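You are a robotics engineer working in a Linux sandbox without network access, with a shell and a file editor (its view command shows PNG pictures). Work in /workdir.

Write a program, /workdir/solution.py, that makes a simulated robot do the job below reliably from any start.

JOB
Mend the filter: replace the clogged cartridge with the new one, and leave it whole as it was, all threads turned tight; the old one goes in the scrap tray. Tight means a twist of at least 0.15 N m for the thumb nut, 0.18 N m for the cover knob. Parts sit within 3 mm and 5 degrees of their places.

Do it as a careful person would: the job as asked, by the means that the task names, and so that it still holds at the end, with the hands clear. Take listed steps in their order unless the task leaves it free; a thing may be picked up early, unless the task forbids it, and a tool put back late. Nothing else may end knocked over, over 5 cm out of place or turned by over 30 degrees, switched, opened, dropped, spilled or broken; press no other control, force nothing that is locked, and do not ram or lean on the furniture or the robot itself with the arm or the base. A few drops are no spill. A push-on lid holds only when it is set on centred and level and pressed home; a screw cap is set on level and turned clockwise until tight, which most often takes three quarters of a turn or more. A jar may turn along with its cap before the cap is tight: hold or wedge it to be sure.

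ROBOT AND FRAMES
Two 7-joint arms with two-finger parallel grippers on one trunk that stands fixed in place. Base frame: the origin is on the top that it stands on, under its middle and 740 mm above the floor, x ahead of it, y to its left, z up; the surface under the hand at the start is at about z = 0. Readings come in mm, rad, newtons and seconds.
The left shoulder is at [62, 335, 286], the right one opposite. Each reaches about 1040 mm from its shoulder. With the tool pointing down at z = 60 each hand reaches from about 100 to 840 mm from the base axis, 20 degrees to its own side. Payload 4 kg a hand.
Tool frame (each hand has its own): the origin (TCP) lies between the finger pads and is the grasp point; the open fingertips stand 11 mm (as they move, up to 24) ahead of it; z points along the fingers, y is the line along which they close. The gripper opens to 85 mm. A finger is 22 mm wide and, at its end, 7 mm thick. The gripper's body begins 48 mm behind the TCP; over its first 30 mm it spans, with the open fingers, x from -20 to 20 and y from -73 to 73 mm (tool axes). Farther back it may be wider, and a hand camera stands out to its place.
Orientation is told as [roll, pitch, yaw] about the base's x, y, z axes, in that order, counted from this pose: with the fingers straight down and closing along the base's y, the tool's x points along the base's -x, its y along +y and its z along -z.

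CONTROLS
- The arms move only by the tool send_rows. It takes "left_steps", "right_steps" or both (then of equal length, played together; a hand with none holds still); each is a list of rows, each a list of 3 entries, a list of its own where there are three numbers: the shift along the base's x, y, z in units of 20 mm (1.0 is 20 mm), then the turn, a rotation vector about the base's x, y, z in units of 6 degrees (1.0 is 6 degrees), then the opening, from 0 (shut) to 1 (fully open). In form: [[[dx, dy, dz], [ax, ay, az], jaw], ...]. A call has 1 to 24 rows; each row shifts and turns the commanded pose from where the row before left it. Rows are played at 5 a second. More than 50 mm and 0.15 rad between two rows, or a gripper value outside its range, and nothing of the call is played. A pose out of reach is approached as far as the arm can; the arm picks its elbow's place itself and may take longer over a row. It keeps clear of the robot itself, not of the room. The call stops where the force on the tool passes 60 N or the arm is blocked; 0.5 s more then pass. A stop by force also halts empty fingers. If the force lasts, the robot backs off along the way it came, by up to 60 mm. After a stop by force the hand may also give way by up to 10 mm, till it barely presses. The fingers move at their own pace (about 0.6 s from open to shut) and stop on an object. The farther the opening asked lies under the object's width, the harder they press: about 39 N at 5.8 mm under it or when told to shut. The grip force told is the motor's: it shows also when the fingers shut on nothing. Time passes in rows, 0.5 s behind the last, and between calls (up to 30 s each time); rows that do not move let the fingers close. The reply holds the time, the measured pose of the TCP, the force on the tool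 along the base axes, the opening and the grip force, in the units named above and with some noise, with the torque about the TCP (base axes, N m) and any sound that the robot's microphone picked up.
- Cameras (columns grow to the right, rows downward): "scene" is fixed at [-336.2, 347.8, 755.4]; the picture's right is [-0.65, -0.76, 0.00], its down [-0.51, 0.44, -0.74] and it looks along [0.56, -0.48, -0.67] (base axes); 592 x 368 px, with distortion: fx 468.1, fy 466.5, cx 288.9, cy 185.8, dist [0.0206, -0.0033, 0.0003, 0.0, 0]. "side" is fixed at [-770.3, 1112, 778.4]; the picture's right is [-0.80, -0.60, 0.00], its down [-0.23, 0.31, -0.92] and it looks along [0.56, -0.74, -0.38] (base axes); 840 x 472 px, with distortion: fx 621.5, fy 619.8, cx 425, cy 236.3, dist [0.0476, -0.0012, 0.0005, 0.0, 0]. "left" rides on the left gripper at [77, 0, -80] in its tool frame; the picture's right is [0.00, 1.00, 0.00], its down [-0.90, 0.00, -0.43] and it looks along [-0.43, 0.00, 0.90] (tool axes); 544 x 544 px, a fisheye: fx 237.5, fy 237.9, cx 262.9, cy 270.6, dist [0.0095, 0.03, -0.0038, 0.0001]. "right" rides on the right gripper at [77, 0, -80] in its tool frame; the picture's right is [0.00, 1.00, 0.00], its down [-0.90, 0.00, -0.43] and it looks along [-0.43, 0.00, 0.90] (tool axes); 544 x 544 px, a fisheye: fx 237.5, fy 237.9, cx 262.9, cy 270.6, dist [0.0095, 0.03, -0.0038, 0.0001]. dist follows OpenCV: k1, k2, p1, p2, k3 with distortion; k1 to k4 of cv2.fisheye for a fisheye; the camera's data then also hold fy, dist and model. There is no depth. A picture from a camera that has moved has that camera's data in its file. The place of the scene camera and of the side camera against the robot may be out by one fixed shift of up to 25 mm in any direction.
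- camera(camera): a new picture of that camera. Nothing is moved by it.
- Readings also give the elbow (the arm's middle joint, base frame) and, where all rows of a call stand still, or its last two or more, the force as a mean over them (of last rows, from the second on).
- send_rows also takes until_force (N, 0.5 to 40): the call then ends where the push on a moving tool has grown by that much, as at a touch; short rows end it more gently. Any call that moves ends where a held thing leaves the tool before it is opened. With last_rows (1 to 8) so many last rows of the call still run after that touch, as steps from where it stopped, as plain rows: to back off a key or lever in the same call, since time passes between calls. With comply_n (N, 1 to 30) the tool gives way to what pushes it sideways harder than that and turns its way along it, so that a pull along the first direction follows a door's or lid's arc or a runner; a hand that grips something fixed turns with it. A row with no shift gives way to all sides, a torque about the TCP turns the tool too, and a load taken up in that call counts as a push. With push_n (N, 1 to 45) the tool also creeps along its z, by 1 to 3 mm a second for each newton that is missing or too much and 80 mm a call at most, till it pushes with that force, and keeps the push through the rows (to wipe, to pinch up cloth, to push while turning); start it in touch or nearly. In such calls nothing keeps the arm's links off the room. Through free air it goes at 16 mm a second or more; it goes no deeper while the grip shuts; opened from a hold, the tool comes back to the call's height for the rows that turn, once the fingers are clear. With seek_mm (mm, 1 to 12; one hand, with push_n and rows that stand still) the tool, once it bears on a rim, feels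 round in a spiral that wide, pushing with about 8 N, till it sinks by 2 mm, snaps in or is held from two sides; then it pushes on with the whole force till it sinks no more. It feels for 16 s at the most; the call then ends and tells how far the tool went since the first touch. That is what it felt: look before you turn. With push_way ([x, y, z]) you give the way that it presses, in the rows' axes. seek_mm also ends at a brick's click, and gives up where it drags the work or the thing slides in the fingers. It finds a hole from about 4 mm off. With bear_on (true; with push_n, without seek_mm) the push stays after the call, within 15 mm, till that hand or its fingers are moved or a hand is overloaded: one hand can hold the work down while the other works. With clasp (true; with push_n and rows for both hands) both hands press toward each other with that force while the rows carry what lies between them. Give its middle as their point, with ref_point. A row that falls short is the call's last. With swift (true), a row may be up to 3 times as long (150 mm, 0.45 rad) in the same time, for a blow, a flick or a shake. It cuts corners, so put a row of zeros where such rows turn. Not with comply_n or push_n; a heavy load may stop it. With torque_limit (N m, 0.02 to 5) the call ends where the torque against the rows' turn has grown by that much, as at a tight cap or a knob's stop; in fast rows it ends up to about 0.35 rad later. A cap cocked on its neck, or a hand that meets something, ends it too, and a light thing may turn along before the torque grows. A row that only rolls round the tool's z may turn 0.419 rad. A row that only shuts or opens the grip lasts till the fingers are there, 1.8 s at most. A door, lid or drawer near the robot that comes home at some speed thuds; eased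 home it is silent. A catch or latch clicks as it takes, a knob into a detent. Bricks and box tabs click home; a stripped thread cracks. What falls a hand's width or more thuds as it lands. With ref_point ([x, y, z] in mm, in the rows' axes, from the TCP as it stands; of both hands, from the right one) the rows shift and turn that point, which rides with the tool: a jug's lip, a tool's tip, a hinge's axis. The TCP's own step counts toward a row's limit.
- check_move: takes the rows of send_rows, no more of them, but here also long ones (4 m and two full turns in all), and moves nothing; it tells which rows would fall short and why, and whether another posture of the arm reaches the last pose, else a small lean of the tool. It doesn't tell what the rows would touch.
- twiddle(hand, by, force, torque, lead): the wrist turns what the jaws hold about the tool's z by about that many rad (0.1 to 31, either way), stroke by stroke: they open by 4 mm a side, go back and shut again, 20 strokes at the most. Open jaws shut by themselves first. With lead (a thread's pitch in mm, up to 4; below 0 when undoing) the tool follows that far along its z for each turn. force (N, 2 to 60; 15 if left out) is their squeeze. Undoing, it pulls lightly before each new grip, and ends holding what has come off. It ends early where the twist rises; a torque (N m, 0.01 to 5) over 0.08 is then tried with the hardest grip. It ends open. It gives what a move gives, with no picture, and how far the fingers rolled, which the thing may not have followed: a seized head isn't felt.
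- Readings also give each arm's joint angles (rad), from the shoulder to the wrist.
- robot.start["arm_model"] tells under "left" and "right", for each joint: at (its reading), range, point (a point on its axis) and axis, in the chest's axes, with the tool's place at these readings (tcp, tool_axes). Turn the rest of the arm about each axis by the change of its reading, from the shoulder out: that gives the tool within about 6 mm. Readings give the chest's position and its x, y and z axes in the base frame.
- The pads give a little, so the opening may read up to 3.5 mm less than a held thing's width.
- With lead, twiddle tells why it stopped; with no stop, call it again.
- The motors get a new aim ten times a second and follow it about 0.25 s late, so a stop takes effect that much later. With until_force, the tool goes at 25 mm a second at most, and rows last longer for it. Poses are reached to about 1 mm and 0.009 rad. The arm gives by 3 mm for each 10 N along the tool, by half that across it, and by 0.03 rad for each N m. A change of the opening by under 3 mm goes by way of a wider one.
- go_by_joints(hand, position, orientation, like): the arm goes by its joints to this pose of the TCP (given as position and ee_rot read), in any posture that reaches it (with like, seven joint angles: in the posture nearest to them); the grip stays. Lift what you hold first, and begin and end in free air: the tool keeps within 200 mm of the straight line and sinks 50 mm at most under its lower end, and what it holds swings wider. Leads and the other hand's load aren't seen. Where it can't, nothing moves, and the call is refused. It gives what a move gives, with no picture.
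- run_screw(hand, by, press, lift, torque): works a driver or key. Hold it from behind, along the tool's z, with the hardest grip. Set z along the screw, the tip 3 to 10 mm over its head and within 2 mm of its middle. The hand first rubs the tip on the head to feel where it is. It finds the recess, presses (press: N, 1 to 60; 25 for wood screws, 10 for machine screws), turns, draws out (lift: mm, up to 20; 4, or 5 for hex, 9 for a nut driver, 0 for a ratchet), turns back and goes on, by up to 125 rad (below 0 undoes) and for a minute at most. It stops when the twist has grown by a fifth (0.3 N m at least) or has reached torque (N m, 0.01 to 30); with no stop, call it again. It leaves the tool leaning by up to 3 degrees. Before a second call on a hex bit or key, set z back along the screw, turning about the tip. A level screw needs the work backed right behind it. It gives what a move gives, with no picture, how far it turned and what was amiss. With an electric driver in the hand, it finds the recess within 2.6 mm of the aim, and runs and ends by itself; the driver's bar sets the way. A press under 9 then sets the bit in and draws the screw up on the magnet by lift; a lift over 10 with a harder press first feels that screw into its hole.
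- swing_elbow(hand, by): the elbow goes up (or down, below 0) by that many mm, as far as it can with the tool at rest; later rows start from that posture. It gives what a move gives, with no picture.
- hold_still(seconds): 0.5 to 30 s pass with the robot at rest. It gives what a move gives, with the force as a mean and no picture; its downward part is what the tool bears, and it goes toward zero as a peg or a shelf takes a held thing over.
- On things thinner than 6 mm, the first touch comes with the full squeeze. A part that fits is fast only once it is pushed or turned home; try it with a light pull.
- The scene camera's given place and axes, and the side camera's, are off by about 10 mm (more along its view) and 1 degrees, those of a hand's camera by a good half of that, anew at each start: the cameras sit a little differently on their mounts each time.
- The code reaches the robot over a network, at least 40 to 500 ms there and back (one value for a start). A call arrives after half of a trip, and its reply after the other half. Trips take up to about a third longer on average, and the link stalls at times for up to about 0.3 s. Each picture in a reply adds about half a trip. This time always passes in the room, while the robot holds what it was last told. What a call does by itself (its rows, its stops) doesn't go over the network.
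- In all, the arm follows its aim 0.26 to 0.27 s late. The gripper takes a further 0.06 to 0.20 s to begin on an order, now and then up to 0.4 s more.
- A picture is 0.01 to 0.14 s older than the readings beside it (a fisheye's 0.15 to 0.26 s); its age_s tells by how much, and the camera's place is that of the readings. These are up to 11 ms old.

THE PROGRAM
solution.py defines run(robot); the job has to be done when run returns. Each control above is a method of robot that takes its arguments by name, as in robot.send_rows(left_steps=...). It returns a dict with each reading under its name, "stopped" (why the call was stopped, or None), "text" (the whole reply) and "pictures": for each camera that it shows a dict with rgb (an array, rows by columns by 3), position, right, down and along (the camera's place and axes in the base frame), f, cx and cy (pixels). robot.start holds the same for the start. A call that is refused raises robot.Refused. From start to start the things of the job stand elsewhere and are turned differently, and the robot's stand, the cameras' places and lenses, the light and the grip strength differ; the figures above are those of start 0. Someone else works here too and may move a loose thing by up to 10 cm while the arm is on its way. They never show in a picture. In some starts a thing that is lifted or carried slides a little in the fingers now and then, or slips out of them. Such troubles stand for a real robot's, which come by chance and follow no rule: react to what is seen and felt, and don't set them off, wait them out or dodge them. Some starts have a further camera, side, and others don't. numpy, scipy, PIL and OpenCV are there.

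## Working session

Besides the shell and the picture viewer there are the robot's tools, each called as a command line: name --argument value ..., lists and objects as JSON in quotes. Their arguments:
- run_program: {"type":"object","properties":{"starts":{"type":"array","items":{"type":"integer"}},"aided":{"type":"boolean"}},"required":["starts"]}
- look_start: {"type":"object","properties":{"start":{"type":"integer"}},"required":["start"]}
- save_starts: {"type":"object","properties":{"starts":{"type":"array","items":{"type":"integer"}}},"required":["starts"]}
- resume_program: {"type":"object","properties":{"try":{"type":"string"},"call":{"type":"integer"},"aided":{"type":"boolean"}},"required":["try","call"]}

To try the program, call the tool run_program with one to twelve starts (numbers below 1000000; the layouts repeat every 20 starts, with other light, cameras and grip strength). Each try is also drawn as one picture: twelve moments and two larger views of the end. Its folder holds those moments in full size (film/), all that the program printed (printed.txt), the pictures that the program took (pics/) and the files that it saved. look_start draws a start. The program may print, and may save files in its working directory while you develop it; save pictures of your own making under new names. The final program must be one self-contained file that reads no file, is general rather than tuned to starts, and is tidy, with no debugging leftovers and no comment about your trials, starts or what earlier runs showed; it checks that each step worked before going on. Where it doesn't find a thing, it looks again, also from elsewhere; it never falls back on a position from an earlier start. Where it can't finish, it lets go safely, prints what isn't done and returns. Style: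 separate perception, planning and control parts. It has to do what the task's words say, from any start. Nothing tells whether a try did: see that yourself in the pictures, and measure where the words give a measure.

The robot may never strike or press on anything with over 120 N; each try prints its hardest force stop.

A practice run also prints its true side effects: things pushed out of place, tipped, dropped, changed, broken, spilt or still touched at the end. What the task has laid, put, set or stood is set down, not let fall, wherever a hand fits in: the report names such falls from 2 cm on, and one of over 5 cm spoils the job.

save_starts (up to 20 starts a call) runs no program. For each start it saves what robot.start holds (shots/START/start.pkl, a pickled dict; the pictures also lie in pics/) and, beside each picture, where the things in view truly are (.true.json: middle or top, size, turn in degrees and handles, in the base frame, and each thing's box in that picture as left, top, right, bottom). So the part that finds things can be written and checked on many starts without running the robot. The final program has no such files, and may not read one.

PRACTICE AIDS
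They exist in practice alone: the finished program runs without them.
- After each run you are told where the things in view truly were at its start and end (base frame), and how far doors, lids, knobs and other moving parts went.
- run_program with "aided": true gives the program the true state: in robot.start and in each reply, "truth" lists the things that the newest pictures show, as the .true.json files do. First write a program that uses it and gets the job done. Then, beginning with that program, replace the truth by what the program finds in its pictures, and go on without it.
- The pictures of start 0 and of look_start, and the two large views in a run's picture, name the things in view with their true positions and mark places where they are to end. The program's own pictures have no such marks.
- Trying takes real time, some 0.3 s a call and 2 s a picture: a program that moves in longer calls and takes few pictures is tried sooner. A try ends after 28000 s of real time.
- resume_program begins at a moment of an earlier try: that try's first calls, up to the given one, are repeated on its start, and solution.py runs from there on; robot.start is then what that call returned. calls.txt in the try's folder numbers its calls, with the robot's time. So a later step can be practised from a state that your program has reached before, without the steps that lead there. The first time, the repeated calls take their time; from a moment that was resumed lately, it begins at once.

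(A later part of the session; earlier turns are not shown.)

```bash
cd /workdir && ls -la . src && wc -l src/*.py
```

```text
.:
total 352
drwxr-xr-x 11 agent agent  4096 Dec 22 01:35 .
drwxr-xr-x 22 root  root   4096 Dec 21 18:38 ..
-rw-r--r--  1 agent agent  5415 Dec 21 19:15 base.py
-rw-r--r--  1 agent agent   333 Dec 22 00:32 build.py
-rw-r--r--  1 agent agent   962 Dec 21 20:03 calfit.py
-rw-r--r--  1 agent agent   408 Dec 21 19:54 cam.py
-rw-r--r--  1 agent agent   404 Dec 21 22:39 cover_items.pkl
-rw-r--r--  1 agent agent   577 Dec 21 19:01 crop.py
-rw-r--r--  1 agent agent   322 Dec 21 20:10 data.py
-rw-r--r--  1 agent agent   563 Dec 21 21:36 dbg.py
-rw-r--r--  1 agent agent   795 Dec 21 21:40 dbg2.py
-rw-r--r--  1 agent agent   300 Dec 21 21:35 ed.py
-rw-r--r--  1 agent agent   774 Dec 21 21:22 exp_strip.py
-rw-r--r--  1 agent agent 71880 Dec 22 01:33 lib.py
-rw-r--r--  1 agent agent  1241 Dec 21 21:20 lv.py
-rw-r--r--  1 agent agent  5348 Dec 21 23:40 mock.py
-rw-r--r--  1 agent agent   632 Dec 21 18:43 mont.py
drwxr-xr-x  2 agent agent  4096 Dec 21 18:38 pics
drwxr-xr-x 72 agent agent  4096 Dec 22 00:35 runs
drwxr-xr-x 22 agent agent  4096 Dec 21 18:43 shots
-rw-r--r--  1 agent agent 76508 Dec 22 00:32 solution.py
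drwxr-xr-x  2 agent agent  4096 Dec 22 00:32 src
drwxr-xr-x  2 agent agent  4096 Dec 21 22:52 src_v1
drwxr-xr-x  2 agent agent  4096 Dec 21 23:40 src_v2
drwxr-xr-x  2 agent agent  4096 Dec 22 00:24 src_v3
-rw-r--r--  1 agent agent   582 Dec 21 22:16 st1.py
-rw-r--r--  1 agent agent  1740 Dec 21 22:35 st2.py
drwxr-xr-x  3 agent agent  4096 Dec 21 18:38 start0
-rw-r--r--  1 agent agent   544 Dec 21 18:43 summ.py
-rw-r--r--  1 agent agent  1140 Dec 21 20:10 t1.py
-rw-r--r--  1 agent agent   850 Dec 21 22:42 t10.py
-rw-r--r--  1 agent agent  1248 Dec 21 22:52 t11.py
-rw-r--r--  1 agent agent   663 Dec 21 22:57 t12.py
-rw-r--r--  1 agent agent   907 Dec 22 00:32 t13.py
-rw-r--r--  1 agent agent   998 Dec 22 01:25 t14.py
-rw-r--r--  1 agent agent   750 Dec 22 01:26 t15.py
-rw-r--r--  1 agent agent   779 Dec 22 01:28 t16.py
-rw-r--r--  1 agent agent  1584 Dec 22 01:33 t17.py
-rw-r--r--  1 agent agent   730 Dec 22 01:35 t18.py
-rw-r--r--  1 agent agent   654 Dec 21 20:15 t2.py
-rw-r--r--  1 agent agent   529 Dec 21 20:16 t3.py
-rw-r--r--  1 agent agent   701 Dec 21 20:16 t4.py
-rw-r--r--  1 agent agent  1594 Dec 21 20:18 t5.py
-rw-r--r--  1 agent agent  1093 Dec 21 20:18 t6.py
-rw-r--r--  1 agent agent  1185 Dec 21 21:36 t7.py
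-rw-r--r--  1 agent agent   794 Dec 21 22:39 t8.py
-rw-r--r--  1 agent agent  1542 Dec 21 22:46 t9.py
drwxr-xr-x  2 agent agent  4096 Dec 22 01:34 v
-rw-r--r--  1 agent agent  1273 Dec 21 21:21 vv.py

src:
total 100
drwxr-xr-x  2 agent agent  4096 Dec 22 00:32 .
drwxr-xr-x 11 agent agent  4096 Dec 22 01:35 ..
-rw-r--r--  1 agent agent  2556 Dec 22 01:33 a_head.py
-rw-r--r--  1 agent agent 19335 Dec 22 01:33 b_perception.py
-rw-r--r--  1 agent agent 14574 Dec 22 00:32 c_planning.py
-rw-r--r--  1 agent agent  7567 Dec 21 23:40 d_control.py
-rw-r--r--  1 agent agent  5443 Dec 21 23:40 dev.py
-rw-r--r--  1 agent agent 15398 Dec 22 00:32 e_crew.py
-rw-r--r--  1 agent agent 12450 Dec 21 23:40 f_job.py
-rw-r--r--  1 agent agent  1749 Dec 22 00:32 x1.py
   76 src/a_head.py
  384 src/b_perception.py
  290 src/c_planning.py
  161 src/d_control.py
   82 src/dev.py
  307 src/e_crew.py
  282 src/f_job.py
   36 src/x1.py
 1618 total
```

```bash
cd /workdir && cat src/a_head.py src/b_perception.py
```

```text
"""Mend the vacuum filter: take it apart, swap the cartridge, scrap the old one and build it up tight.

Lengths are in mm, angles in rad, forces in N, and places in the base frame, with the bench at z = 0.
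The file has five parts: perception, planning, control of an arm, handling with both arms, and the job.
"""
from functools import partial
from itertools import product
from typing import NamedTuple

import cv2
import numpy as np
from scipy import ndimage
from scipy.optimize import least_squares
from scipy.spatial.transform import Rotation


class Part(NamedTuple):
    """A part of the filter: a body of revolution with a bore for the stud."""
    name: str
    colour: str
    radius: float
    sole: float         # radius of its foot
    height: float
    bore: float         # radius of the ring that shows in the middle of its top
    width: float        # what the jaws read when they hold it
    grip: float         # height of the TCP over its foot when it is held
    seat: float         # height of its foot in the whole filter
    squeeze: float      # how far under its width the jaws are sent
    pitch: float = 0.0
    twist: float = 0.0  # N m that count as tight
    lobes: int = 0


KNOB = Part('cover knob', 'red', 15.3, 9, 22, 5.2, 29.4, 28, 97, 29, pitch=1.0, twist=0.18, lobes=6)
COVER = Part('cover', 'clear', 26, 27, 61, 3.5, 51, 56, 36, 9)
NUT = Part('thumb nut', 'yellow', 16, 16, 12, 5, 31.5, 25.5, 74, 31, pitch=1.5, twist=0.15)
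OLD = Part('clogged cartridge', 'brown', 17, 17, 32, 6.5, 33.5, 36, 42, 16)
NEW = Part('new cartridge', 'white', 17, 17, 32, 6.5, 33.5, 36, 42, 16)

STUD_TIP = 109.0
BLOCK_RADIUS, BLOCK_HEIGHT = 72.0, 42.0
TRAY_SIZE, TRAY_HEIGHT, TRAY_FLOOR = np.array([130.0, 100.0]), 35.0, 4.0


class Failure(Exception):
    """A step of the job did not work."""


class GiveUp(Failure):
    """A step can't be made to work by trying again."""


class Lost(Failure):
    """A part has slipped out of the fingers, or is not where it should be."""

    def __init__(self, part, place):
        super().__init__(f'the {part.name} was lost')
        self.part, self.place = part, np.array(place[:2])


def unit(angle):
    return np.stack([np.cos(angle), np.sin(angle)], -1)


def at_height(xy, z):
    xy = np.asarray(xy, float)
    return np.concatenate([xy, np.broadcast_to(z, xy.shape[:-1])[..., None]], -1)


def wrapped(angle, period=2 * np.pi):
    return (angle + period / 2) % period - period / 2


def apart(a, b):
    return np.linalg.norm(np.asarray(a)[..., :2] - np.asarray(b)[..., :2], axis=-1)


# ======================================================================================================
# Perception
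# ======================================================================================================

CELL = 4.0
GRID = np.stack(np.meshgrid(np.arange(-160, 800, CELL), np.arange(-760, 760, CELL), indexing='ij'), -1)


def ramp(value, low, high):
    return np.clip((value - low) / (high - low), 0, 1)


def ring_mean(image, inner, outer):
    """The mean of a map on GRID over a ring round each cell."""
    reach = int(outer / CELL)
    distance = np.hypot(*np.mgrid[-reach:reach + 1, -reach:reach + 1]) * CELL
    kernel = ((distance >= inner) & (distance <= outer)).astype(np.float32)
    return cv2.filter2D(image.astype(np.float32), -1, kernel / kernel.sum())


def distance_to(mask):
    return ndimage.distance_transform_edt(~mask) * CELL


def cells_of(xy):
    index = np.rint((np.asarray(xy)[..., :2] - GRID[0, 0]) / CELL).astype(int)
    return np.clip(index[..., 0], 0, GRID.shape[0] - 1), np.clip(index[..., 1], 0, GRID.shape[1] - 1)


def project(picture, mount, points):
    """Pixels of points in a fisheye picture; mount is the camera's error, a shift and a turn."""
    axes = np.array([picture['right'], picture['down'], picture['along']], float)
    local = (points - np.asarray(picture['position'], float)) @ axes.T - mount[:3]
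    x, y, z = np.moveaxis(local @ Rotation.from_rotvec(mount[3:]).as_matrix(), -1, 0)
    off_axis = np.maximum(np.hypot(x, y), 1e-9)
    angle = np.minimum(np.arctan2(off_axis, z), 1.8)
    scale = angle * np.polyval([*picture['dist'][3::-1], 1], angle ** 2) / off_axis
    return np.stack([picture['cx'] + picture['f'] * x * scale, picture['cy'] + picture['fy'] * y * scale], -1)


class Lens:
    """A hand camera's seat on its mount, found from sightings of things that stood still."""

    def __init__(self):
        self.mount = np.zeros(6)

    def calibrate(self, pictures, points):
        """Takes where one point seemed to be in each picture, and returns where it is."""
        pixels = [project(picture, self.mount, point) for picture, point in zip(pictures, points)]
        spread = np.array([4, 4, 6, 0.01, 0.01, 0.01])

        def misfit(x):
            point = at_height(x[6:], points[0][2])
            errors = [project(picture, x[:6], point) - pixel for picture, pixel in zip(pictures, pixels)]
            return np.concatenate([np.ravel(errors) / 0.25, x[:6] / spread])

        best = least_squares(misfit, np.r_[self.mount, points[-1][:2]], loss='soft_l1', f_scale=2,
                             x_scale=np.r_[spread, 4, 4])
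        self.mount = best.x[:6]
        return best.x[6:]


def slopes(image, blur):
    smooth = cv2.GaussianBlur(image.astype(np.float32), (0, 0), blur)
    return [cv2.Sobel(smooth, cv2.CV_32F, *order) / 8 for order in ((1, 0), (0, 1))]


def spread_out(image, mask):
    """A smooth image that follows the given one where the mask is set."""
    small = cv2.resize(np.dstack([image * mask[..., None], mask]).astype(np.float32), (68, 68),
                       interpolation=cv2.INTER_AREA)
    small = cv2.GaussianBlur(small, (0, 0), 4) + 0.02 * cv2.GaussianBlur(small, (0, 0), 20)
    return cv2.resize(small[..., :-1] / (small[..., -1:] + 1e-9), mask.shape[::-1])


def unmasked(dark):
    """All but the dark that reaches in from the top or bottom: the fisheye's surround and the fingers."""
    blobs = ndimage.label(dark)[0]
    return ~ndimage.binary_dilation(np.isin(blobs, np.r_[blobs[0], blobs[-1]]) & dark, iterations=4)


class View:
    """A hand camera's picture. Its tone is log lightness, redness and yellowness, told against the bench's."""

    def __init__(self, picture, lens, bench_points):
        self.picture, self.lens = picture, lens
        self.position = np.asarray(picture['position'], float)
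        log = np.log(cv2.GaussianBlur(np.asarray(picture['rgb'], np.float32), (0, 0), 0.6) + 8)
        tone = np.dstack([log.mean(2), log[..., 0] - log[..., 1], log[..., 1] - log[..., 2]])
        self.open = unmasked(tone[..., 0] < 3.6)
        tone -= self._usual_tone(tone, bench_points)
        self.open &= unmasked(tone[..., 0] < -1.15)
        bench = self._bench_region(tone)
        local = spread_out(tone, bench)
        self.tone = tone - spread_out(tone, bench & ((tone - local)[..., 1:].sum(2) > -0.04))
        light, red, yellow = np.moveaxis(self.tone, -1, 0)
        warm = cv2.GaussianBlur(red + yellow, (0, 0), 0.8)
        like_bench = (warm > -0.08) & (np.maximum(red, yellow) < 0.15) & (red > -0.1) & (light > -1.2)
        self.colours = {
            'plain': like_bench,
            'bench': like_bench & ndimage.binary_dilation(bench, iterations=12),
            'red': ramp(red, 0.2, 0.4) * ramp(red - yellow, 0.1, 0.3),
            'yellow': ramp(yellow, 0.2, 0.4) * ramp(yellow - red, 0.1, 0.3),
            'brown': ramp(warm, 0.2, 0.4) * (1 - ramp(red - yellow, 0.25, 0.45)) * ramp(red, 0.03, 0.1),
            'white': ramp(-warm, 0.04, 0.12) * ramp(light, -0.3, 0.1),
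            'clear': ramp(-warm, 0.02, 0.08) * ramp(light, -0.9, -0.5),
            'pale': ramp(-warm, 0.02, 0.08) * ramp(light, -0.9, -0.5) * ~like_bench,
            'steel': ramp(-warm, 0.07, 0.15) * (1 - ramp(light, 0.0, 0.3)),
        }

    def _usual_tone(self, tone, bench_points):
        points = at_height(bench_points, 0)
        samples = self.sample(tone, points)[self.sample(self.open, points) > 0.9]
        if len(samples) < 50:
            samples = tone[self.open][::20]
        middle = np.median(samples, 0)
        for width in (0.15, 0.1, 0.06):
            alike = np.abs(samples - middle)[:, 1:].sum(1) < width
            middle = np.median(samples[alike], 0) if alike.any() else middle
        return middle

    def _bench_region(self, tone):
        """The edgeless patches that have the usual colour in good part; sheen pales the rest of them."""
        steep = np.linalg.norm(np.dstack(slopes(tone * [1, 2, 2], 1.2)), axis=2)
        usual = self.open & (np.abs(tone[..., 1:]).sum(2) < 0.07) & (tone[..., 0] > -0.9)
        limit = max(0.04, 2.8 * np.median(steep[usual])) if usual.any() else 0.04
        blobs = ndimage.label(ndimage.binary_erosion(self.open & (steep < limit), iterations=2))[0]
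        area, votes = np.bincount(blobs.ravel()), np.bincount(blobs.ravel(), usual.ravel())
        return ((votes > 100) & (votes > 0.2 * area))[blobs] & (blobs > 0)

    def pixels(self, points):
        return project(self.picture, self.lens.mount, points)

    def sample(self, image, points):
        pixels = self.pixels(points).astype(np.float32)
        flat = pixels.reshape(-1, 2)
        rows = np.resize(flat, (-(-len(flat) // 1024), 1024, 2))
        values = cv2.remap(image.astype(np.float32), rows, None, cv2.INTER_LINEAR)
        return values.reshape(-1, *image.shape[2:])[:len(flat)].reshape(pixels.shape[:-1] + image.shape[2:])

    def plan(self, colour, z):
        """A colour's map on GRID, as if all that is seen lay at height z."""
        return self.sample(self.colours[colour] * self.open, at_height(GRID, z))

    def sees(self, z):
        return self.sample(self.open, at_height(GRID, z))


def filter_score(view):
    """How much each cell looks like a red knob over a steel block on the open bench."""
    red = view.plan('red', KNOB.seat + KNOB.height)
    knob = ring_mean(red, 6, 13) * (1 - ring_mean(red, 26, 34)) ** 2
    block = ramp(ring_mean(view.plan('steel', 20), 25, 50), 0, 0.4)
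    return knob * block * ramp(ring_mean(view.plan('plain', 0), 80, 110), 0.25, 0.75)


def part_score(view, part):
    """How much each cell looks like the part standing on the bench."""
    top = view.plan(part.colour, part.height)
    score = ring_mean(top, part.bore + 1, part.radius - 2)
    score *= ramp(ring_mean(view.plan('plain', part.height / 2), part.radius + 8, part.radius + 24), 0.3, 0.9)
    if part.colour == 'white':
        light = view.sample(view.tone[..., 0], at_height(GRID, part.height))
        face = ring_mean(light, part.bore + 1, part.radius - 2)
        score *= 0.3 + 0.7 * ramp(face - ring_mean(light, 0, 4), 0, 0.25)
    return score


def likely_places(views, score, z, count=3):
    """The best cells by a score, over all views that see them: a list of (score, place)."""
    total, weight = 0, 0.3
    for view in views:
        closeness = view.sees(z) / (1 + (apart(GRID, view.position) / 450) ** 4)
        total = total + closeness * ndimage.uniform_filter(ndimage.maximum_filter(score(view), 5), 3)
        weight = weight + closeness
    total = total / weight
    places = []
    for _ in range(count):
        best = np.unravel_index(np.argmax(total), total.shape)
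        places.append((float(total[best]), GRID[best]))
        total = np.where(apart(GRID, GRID[best]) < 50, 0, total)
    return places


class Tray(NamedTuple):
    centre: np.ndarray
    heading: float

    def depth(self, xy):
        """How far points lie inside the tray's outline."""
        local = (xy - self.centre) @ np.array([unit(self.heading), unit(self.heading + np.pi / 2)]).T
        return (TRAY_SIZE / 2 - np.abs(local)).min(-1)


def find_tray(views):
    """The red patch that is most like the tray in size, or None."""
    best, least = None, 45.0
    for view in views:
        rim, foot = (ndimage.binary_fill_holes(ndimage.binary_closing(view.plan('red', z) > 0.5, iterations=2))
                     for z in (TRAY_HEIGHT, 8))
        blobs, count = ndimage.label(ndimage.binary_opening(rim & foot, iterations=3))
        for blob in range(1, count + 1):
            points = GRID[blobs == blob].astype(np.float32)
            centre, size, degrees = cv2.minAreaRect(points)
            heading = np.radians(degrees) + (np.pi / 2 if size[1] > size[0] else 0)
            area = len(points) * CELL ** 2
            misfit = (np.abs(np.sort(size)[::-1] + CELL - TRAY_SIZE).sum() + 40 * abs(1 - area / TRAY_SIZE.prod())
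                      + apart(centre, view.position) / 40)
            if misfit < least:
                best, least = Tray(np.array(centre), heading), misfit
    return best


class Fix(NamedTuple):
    """Where a part was seen, which way a lobe of it points, and how well the picture bore that out."""
    place: np.ndarray
    phase: float
    edges: float
    colour: float

    @property
    def sure(self):
        return self.edges > 0.42 and self.colour > 0.5


def outline(part, toward, phase):
    """Points on the edges of a standing part that show from one side, their normals, and which are the bore's."""
    angles = np.linspace(0, 2 * np.pi, 48, endpoint=False)
    if part.colour == 'clear':
        far, near = toward + np.pi + np.linspace(-1.9, 1.9, 36), toward + np.linspace(-1.3, 1.3, 24)
        rings = [((part.radius - 1.8) * unit(far), part.height, far), ((part.radius + 0.7) * unit(near), 0, near),
                 (part.bore * unit(angles[::4]), part.height, angles[::4])]
    else:
        wave = 1.3 if part.lobes else 0.0
        radius = part.radius + wave * np.cos(part.lobes * (angles - phase))
        lean = np.arctan(wave * part.lobes * np.sin(part.lobes * (angles - phase)) / radius)
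        rings = [(radius[:, None] * unit(angles), part.height, angles + lean),
                 (part.bore * unit(angles[::2]), part.height, angles[::2])]
    facing = np.concatenate([facing for *_, facing in rings])
    is_bore = np.arange(len(facing)) >= len(facing) - len(rings[-1][2])
    return np.concatenate([at_height(xy, z) for xy, z, _ in rings]), at_height(unit(facing), 0), is_bore


class EdgeFit:
    """Lays the outline of a part that stands with its foot at a given height on the edges in a view."""

    def __init__(self, view, part, foot):
        self.view, self.part, self.foot = view, part, foot
        if part.colour == 'red':
            image, blur, self.faint = view.picture['rgb'] @ np.array([[1], [-1], [0]]) / 100, 0.8, 0.05
        elif part.colour == 'clear':
            image, blur, self.faint = view.tone * [0.35, 2.5, 2.5], 1.2, 0.025
        else:
            image, blur, self.faint = view.tone, 0.6, 0.06
        self.slopes = np.dstack(slopes(image, blur))

    def outline(self, place, phase):
        return outline(self.part, np.arctan2(*(self.view.position[:2] - place)[::-1]), phase)

    def steps(self, place, phase, shifts):
        """The strength of the edge at each outline point, for each of the shifts of the points."""
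        points, normals, _ = self.outline(place, phase)
        points = points + at_height(place, self.foot)
        tangent = self.view.pixels(points + np.cross([0, 0, 0.5], normals)) - self.view.pixels(points)
        tangent /= np.linalg.norm(tangent, axis=-1, keepdims=True)
        along_u, along_v = np.split(self.view.sample(self.slopes, points + shifts), 2, axis=-1)
        return np.linalg.norm(along_u * tangent[:, 1:] - along_v * tangent[:, :1], axis=-1)

    def match(self, place, phase, shifts):
        steps = self.steps(place, phase, at_height(shifts, 0)[:, None])
        return (steps / (steps + self.faint)).mean(1)

    def search(self, guess, reach):
        steps = np.arange(-reach, reach + 0.5)
        shifts = np.stack(np.meshgrid(steps, steps), -1).reshape(-1, 2)
        phases = np.radians(np.arange(0, 60, 7.5)) if self.part.lobes else [0.0]
        scores = np.array([self.match(guess, phase, shifts) for phase in phases])
        which, where = np.unravel_index(np.argmax(scores), scores.shape)
        return guess + shifts[where], phases[which]

    def refine(self, place, phase):
        """Least squares on the nearest edge across each outline point; the sizes of rim and bore are left free."""
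        across = np.linspace(-2.4, 2.4, 25)
        for _ in range(4):
            points, normals, is_bore = self.outline(place, phase)
            steps = self.steps(place, phase, across[:, None, None] * normals)
            peak = np.maximum(steps - 0.7 * steps.max(0), 0)
            offset = across @ peak / (peak.sum(0) + 1e-9)
            weight = steps.max(0) / (steps.max(0) + 2 * self.faint) * (np.abs(offset) < 2)
            weight *= np.where(is_bore, 1, 0.03) if self.part.lobes else 1
            turn = points[:, 0] * normals[:, 1] - points[:, 1] * normals[:, 0]
            model = np.c_[normals[:, :2], turn / 10, ~is_bore, is_bore]
            change = np.zeros(5)
            for tolerance in (2.0, 0.8, 0.5, 0.4):
                trust = weight / (1 + ((offset - model @ change) / tolerance) ** 2)
                change = np.linalg.solve(model.T * trust @ model + 0.005 * np.eye(5), model.T * trust @ offset)
            place, phase = place + change[:2], phase + change[2] / 10
        return place, phase


def fit_part(view, part, guess, foot, reach=10):
    """Where a standing part is, within reach of the guess."""
    fit = EdgeFit(view, part, foot)
    place, phase = fit.refine(*fit.search(np.array(guess[:2], float), reach))
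    face = place + (part.radius + part.bore) / 2 * unit(np.linspace(0, 2 * np.pi, 24))
    colour = view.sample(view.colours[part.colour], at_height(face, foot + part.height)).mean()
    return Fix(place, phase, float(fit.match(place, phase, np.zeros((1, 2)))[0]), float(colour))


class Posture(NamedTuple):
    """How a part lies: its middle, which way and how far its top leans, and how well the pictures bore that out."""
    centre: np.ndarray
    way: float
    lean: float
    match: float


def rims_of(part):
    """Points on the rims of a standing part, from its middle."""
    body = 24.5 if part.colour == 'clear' else part.radius + 0.15 * part.lobes
    return np.concatenate([at_height(radius * unit(np.arange(20) * np.pi / 10), z - part.height / 2)
                           for radius, z in ((part.sole, 0), (body, 8), (body, part.height))])


def silhouette_match(view, part, points):
    """For each set of points, how much more of the part's colour lies just inside their outline than outside."""
    angles = np.arange(24) * np.pi / 12
    pixels = view.pixels(points)
    corners = np.take_along_axis(pixels, np.argmax(pixels @ unit(angles).T, axis=1)[..., None], axis=1)
    sides = np.roll(corners, -1, axis=1) - corners
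    steps = np.array([-1, -2.5, -5, 1, 2.5, 5])
    probes = corners + sides / 2 + steps[:, None, None, None] * unit(angles + np.pi / 24)
    mask = view.open * view.colours['pale' if part.colour in ('white', 'clear') else part.colour]
    values = ndimage.map_coordinates(mask, [probes[..., 1], probes[..., 0]], order=1)
    return np.average(values[:3].mean(0) - values[3:].mean(0), axis=1, weights=np.linalg.norm(sides, axis=2) + 0.1)


def fit_lean(views, part, guess, lean):
    """The posture near a place that best fits the views, for a part that rests with this lean."""
    rims = Rotation.from_euler('y', lean).apply(rims_of(part))
    height, best = -rims[:, 2].min(), np.r_[guess, 0]
    for reach, count, step in ((24, 12, 4), (4, 1, 2), (2, 1, 1), (1, 1, 0.5)):
        shifts, turns = np.arange(-reach, reach + 0.1, step), np.arange(-count, count + 1) * step * np.pi / 48
        trials = best + np.array(list(product(shifts, shifts, turns if np.sin(lean) > 0.1 else [0])))
        points = rims @ Rotation.from_euler('z', -trials[:, 2:]).as_matrix() + at_height(trials[:, None, :2], height)
        matches = np.mean([silhouette_match(view, part, points) for view in views], 0)
        best = trials[np.argmax(matches)]
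    return Posture(at_height(best[:2], height), best[2], lean, float(matches.max()))


def fit_posture(views, part, guess):
    """Finds in which of its resting postures a part lies near a place."""
    leans = [0, np.pi / 2] + [np.pi] * (part.sole != part.radius) + [0.96] * (part.sole < part.radius)
    return [fit_lean(views, part, guess, lean) for lean in leans]


def spot_part(view, part, near, reach, is_free):
    """A sure fix of a part that stands on a free piece of the bench within reach of a place, or None."""
    def score(seen):
        return part_score(seen, part) * (1 - ramp(apart(GRID, near), reach, reach + 40))

    guesses = [near] + [place for value, place in likely_places([view], score, part.height) if value > 0.2]
    fixes = (fit_part(view, part, guess, 0, reach=12) for guess in guesses)
    return next((fix for fix in fixes if fix.sure and is_free(fix.place)), None)


def is_on_stud(view, part, stud, foot):
    """Whether a part shows on the stud at this height. The cover there takes its colour from what is under it."""
    fix = fit_part(view, part, stud, foot, reach=6)
    return apart(fix.place, stud) < 3.5 and (fix.edges > 0.6 if part.colour == 'clear' else fix.sure)


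def lies_in_tray(view, part, tray):
    """Whether a patch of the part's colour and about its size shows inside the tray."""
    inside = ndimage.binary_opening(view.plan(part.colour, part.height * 0.7) > 0.4) & (tray.depth(GRID) > 2)
    return inside.sum() * CELL ** 2 > part.radius ** 2


def share_of(view, colour, place, radius, z):
    """How much of the camera's half of a disc has a colour; a held part may hide the other half."""
    toward = np.arctan2(*(view.position[:2] - place)[::-1])
    points = place + np.linspace(0, radius, 8)[:, None, None] * unit(toward + np.linspace(-1.5, 1.5, 16))
    return float(view.sample(view.colours[colour], at_height(points, z)).mean())
```

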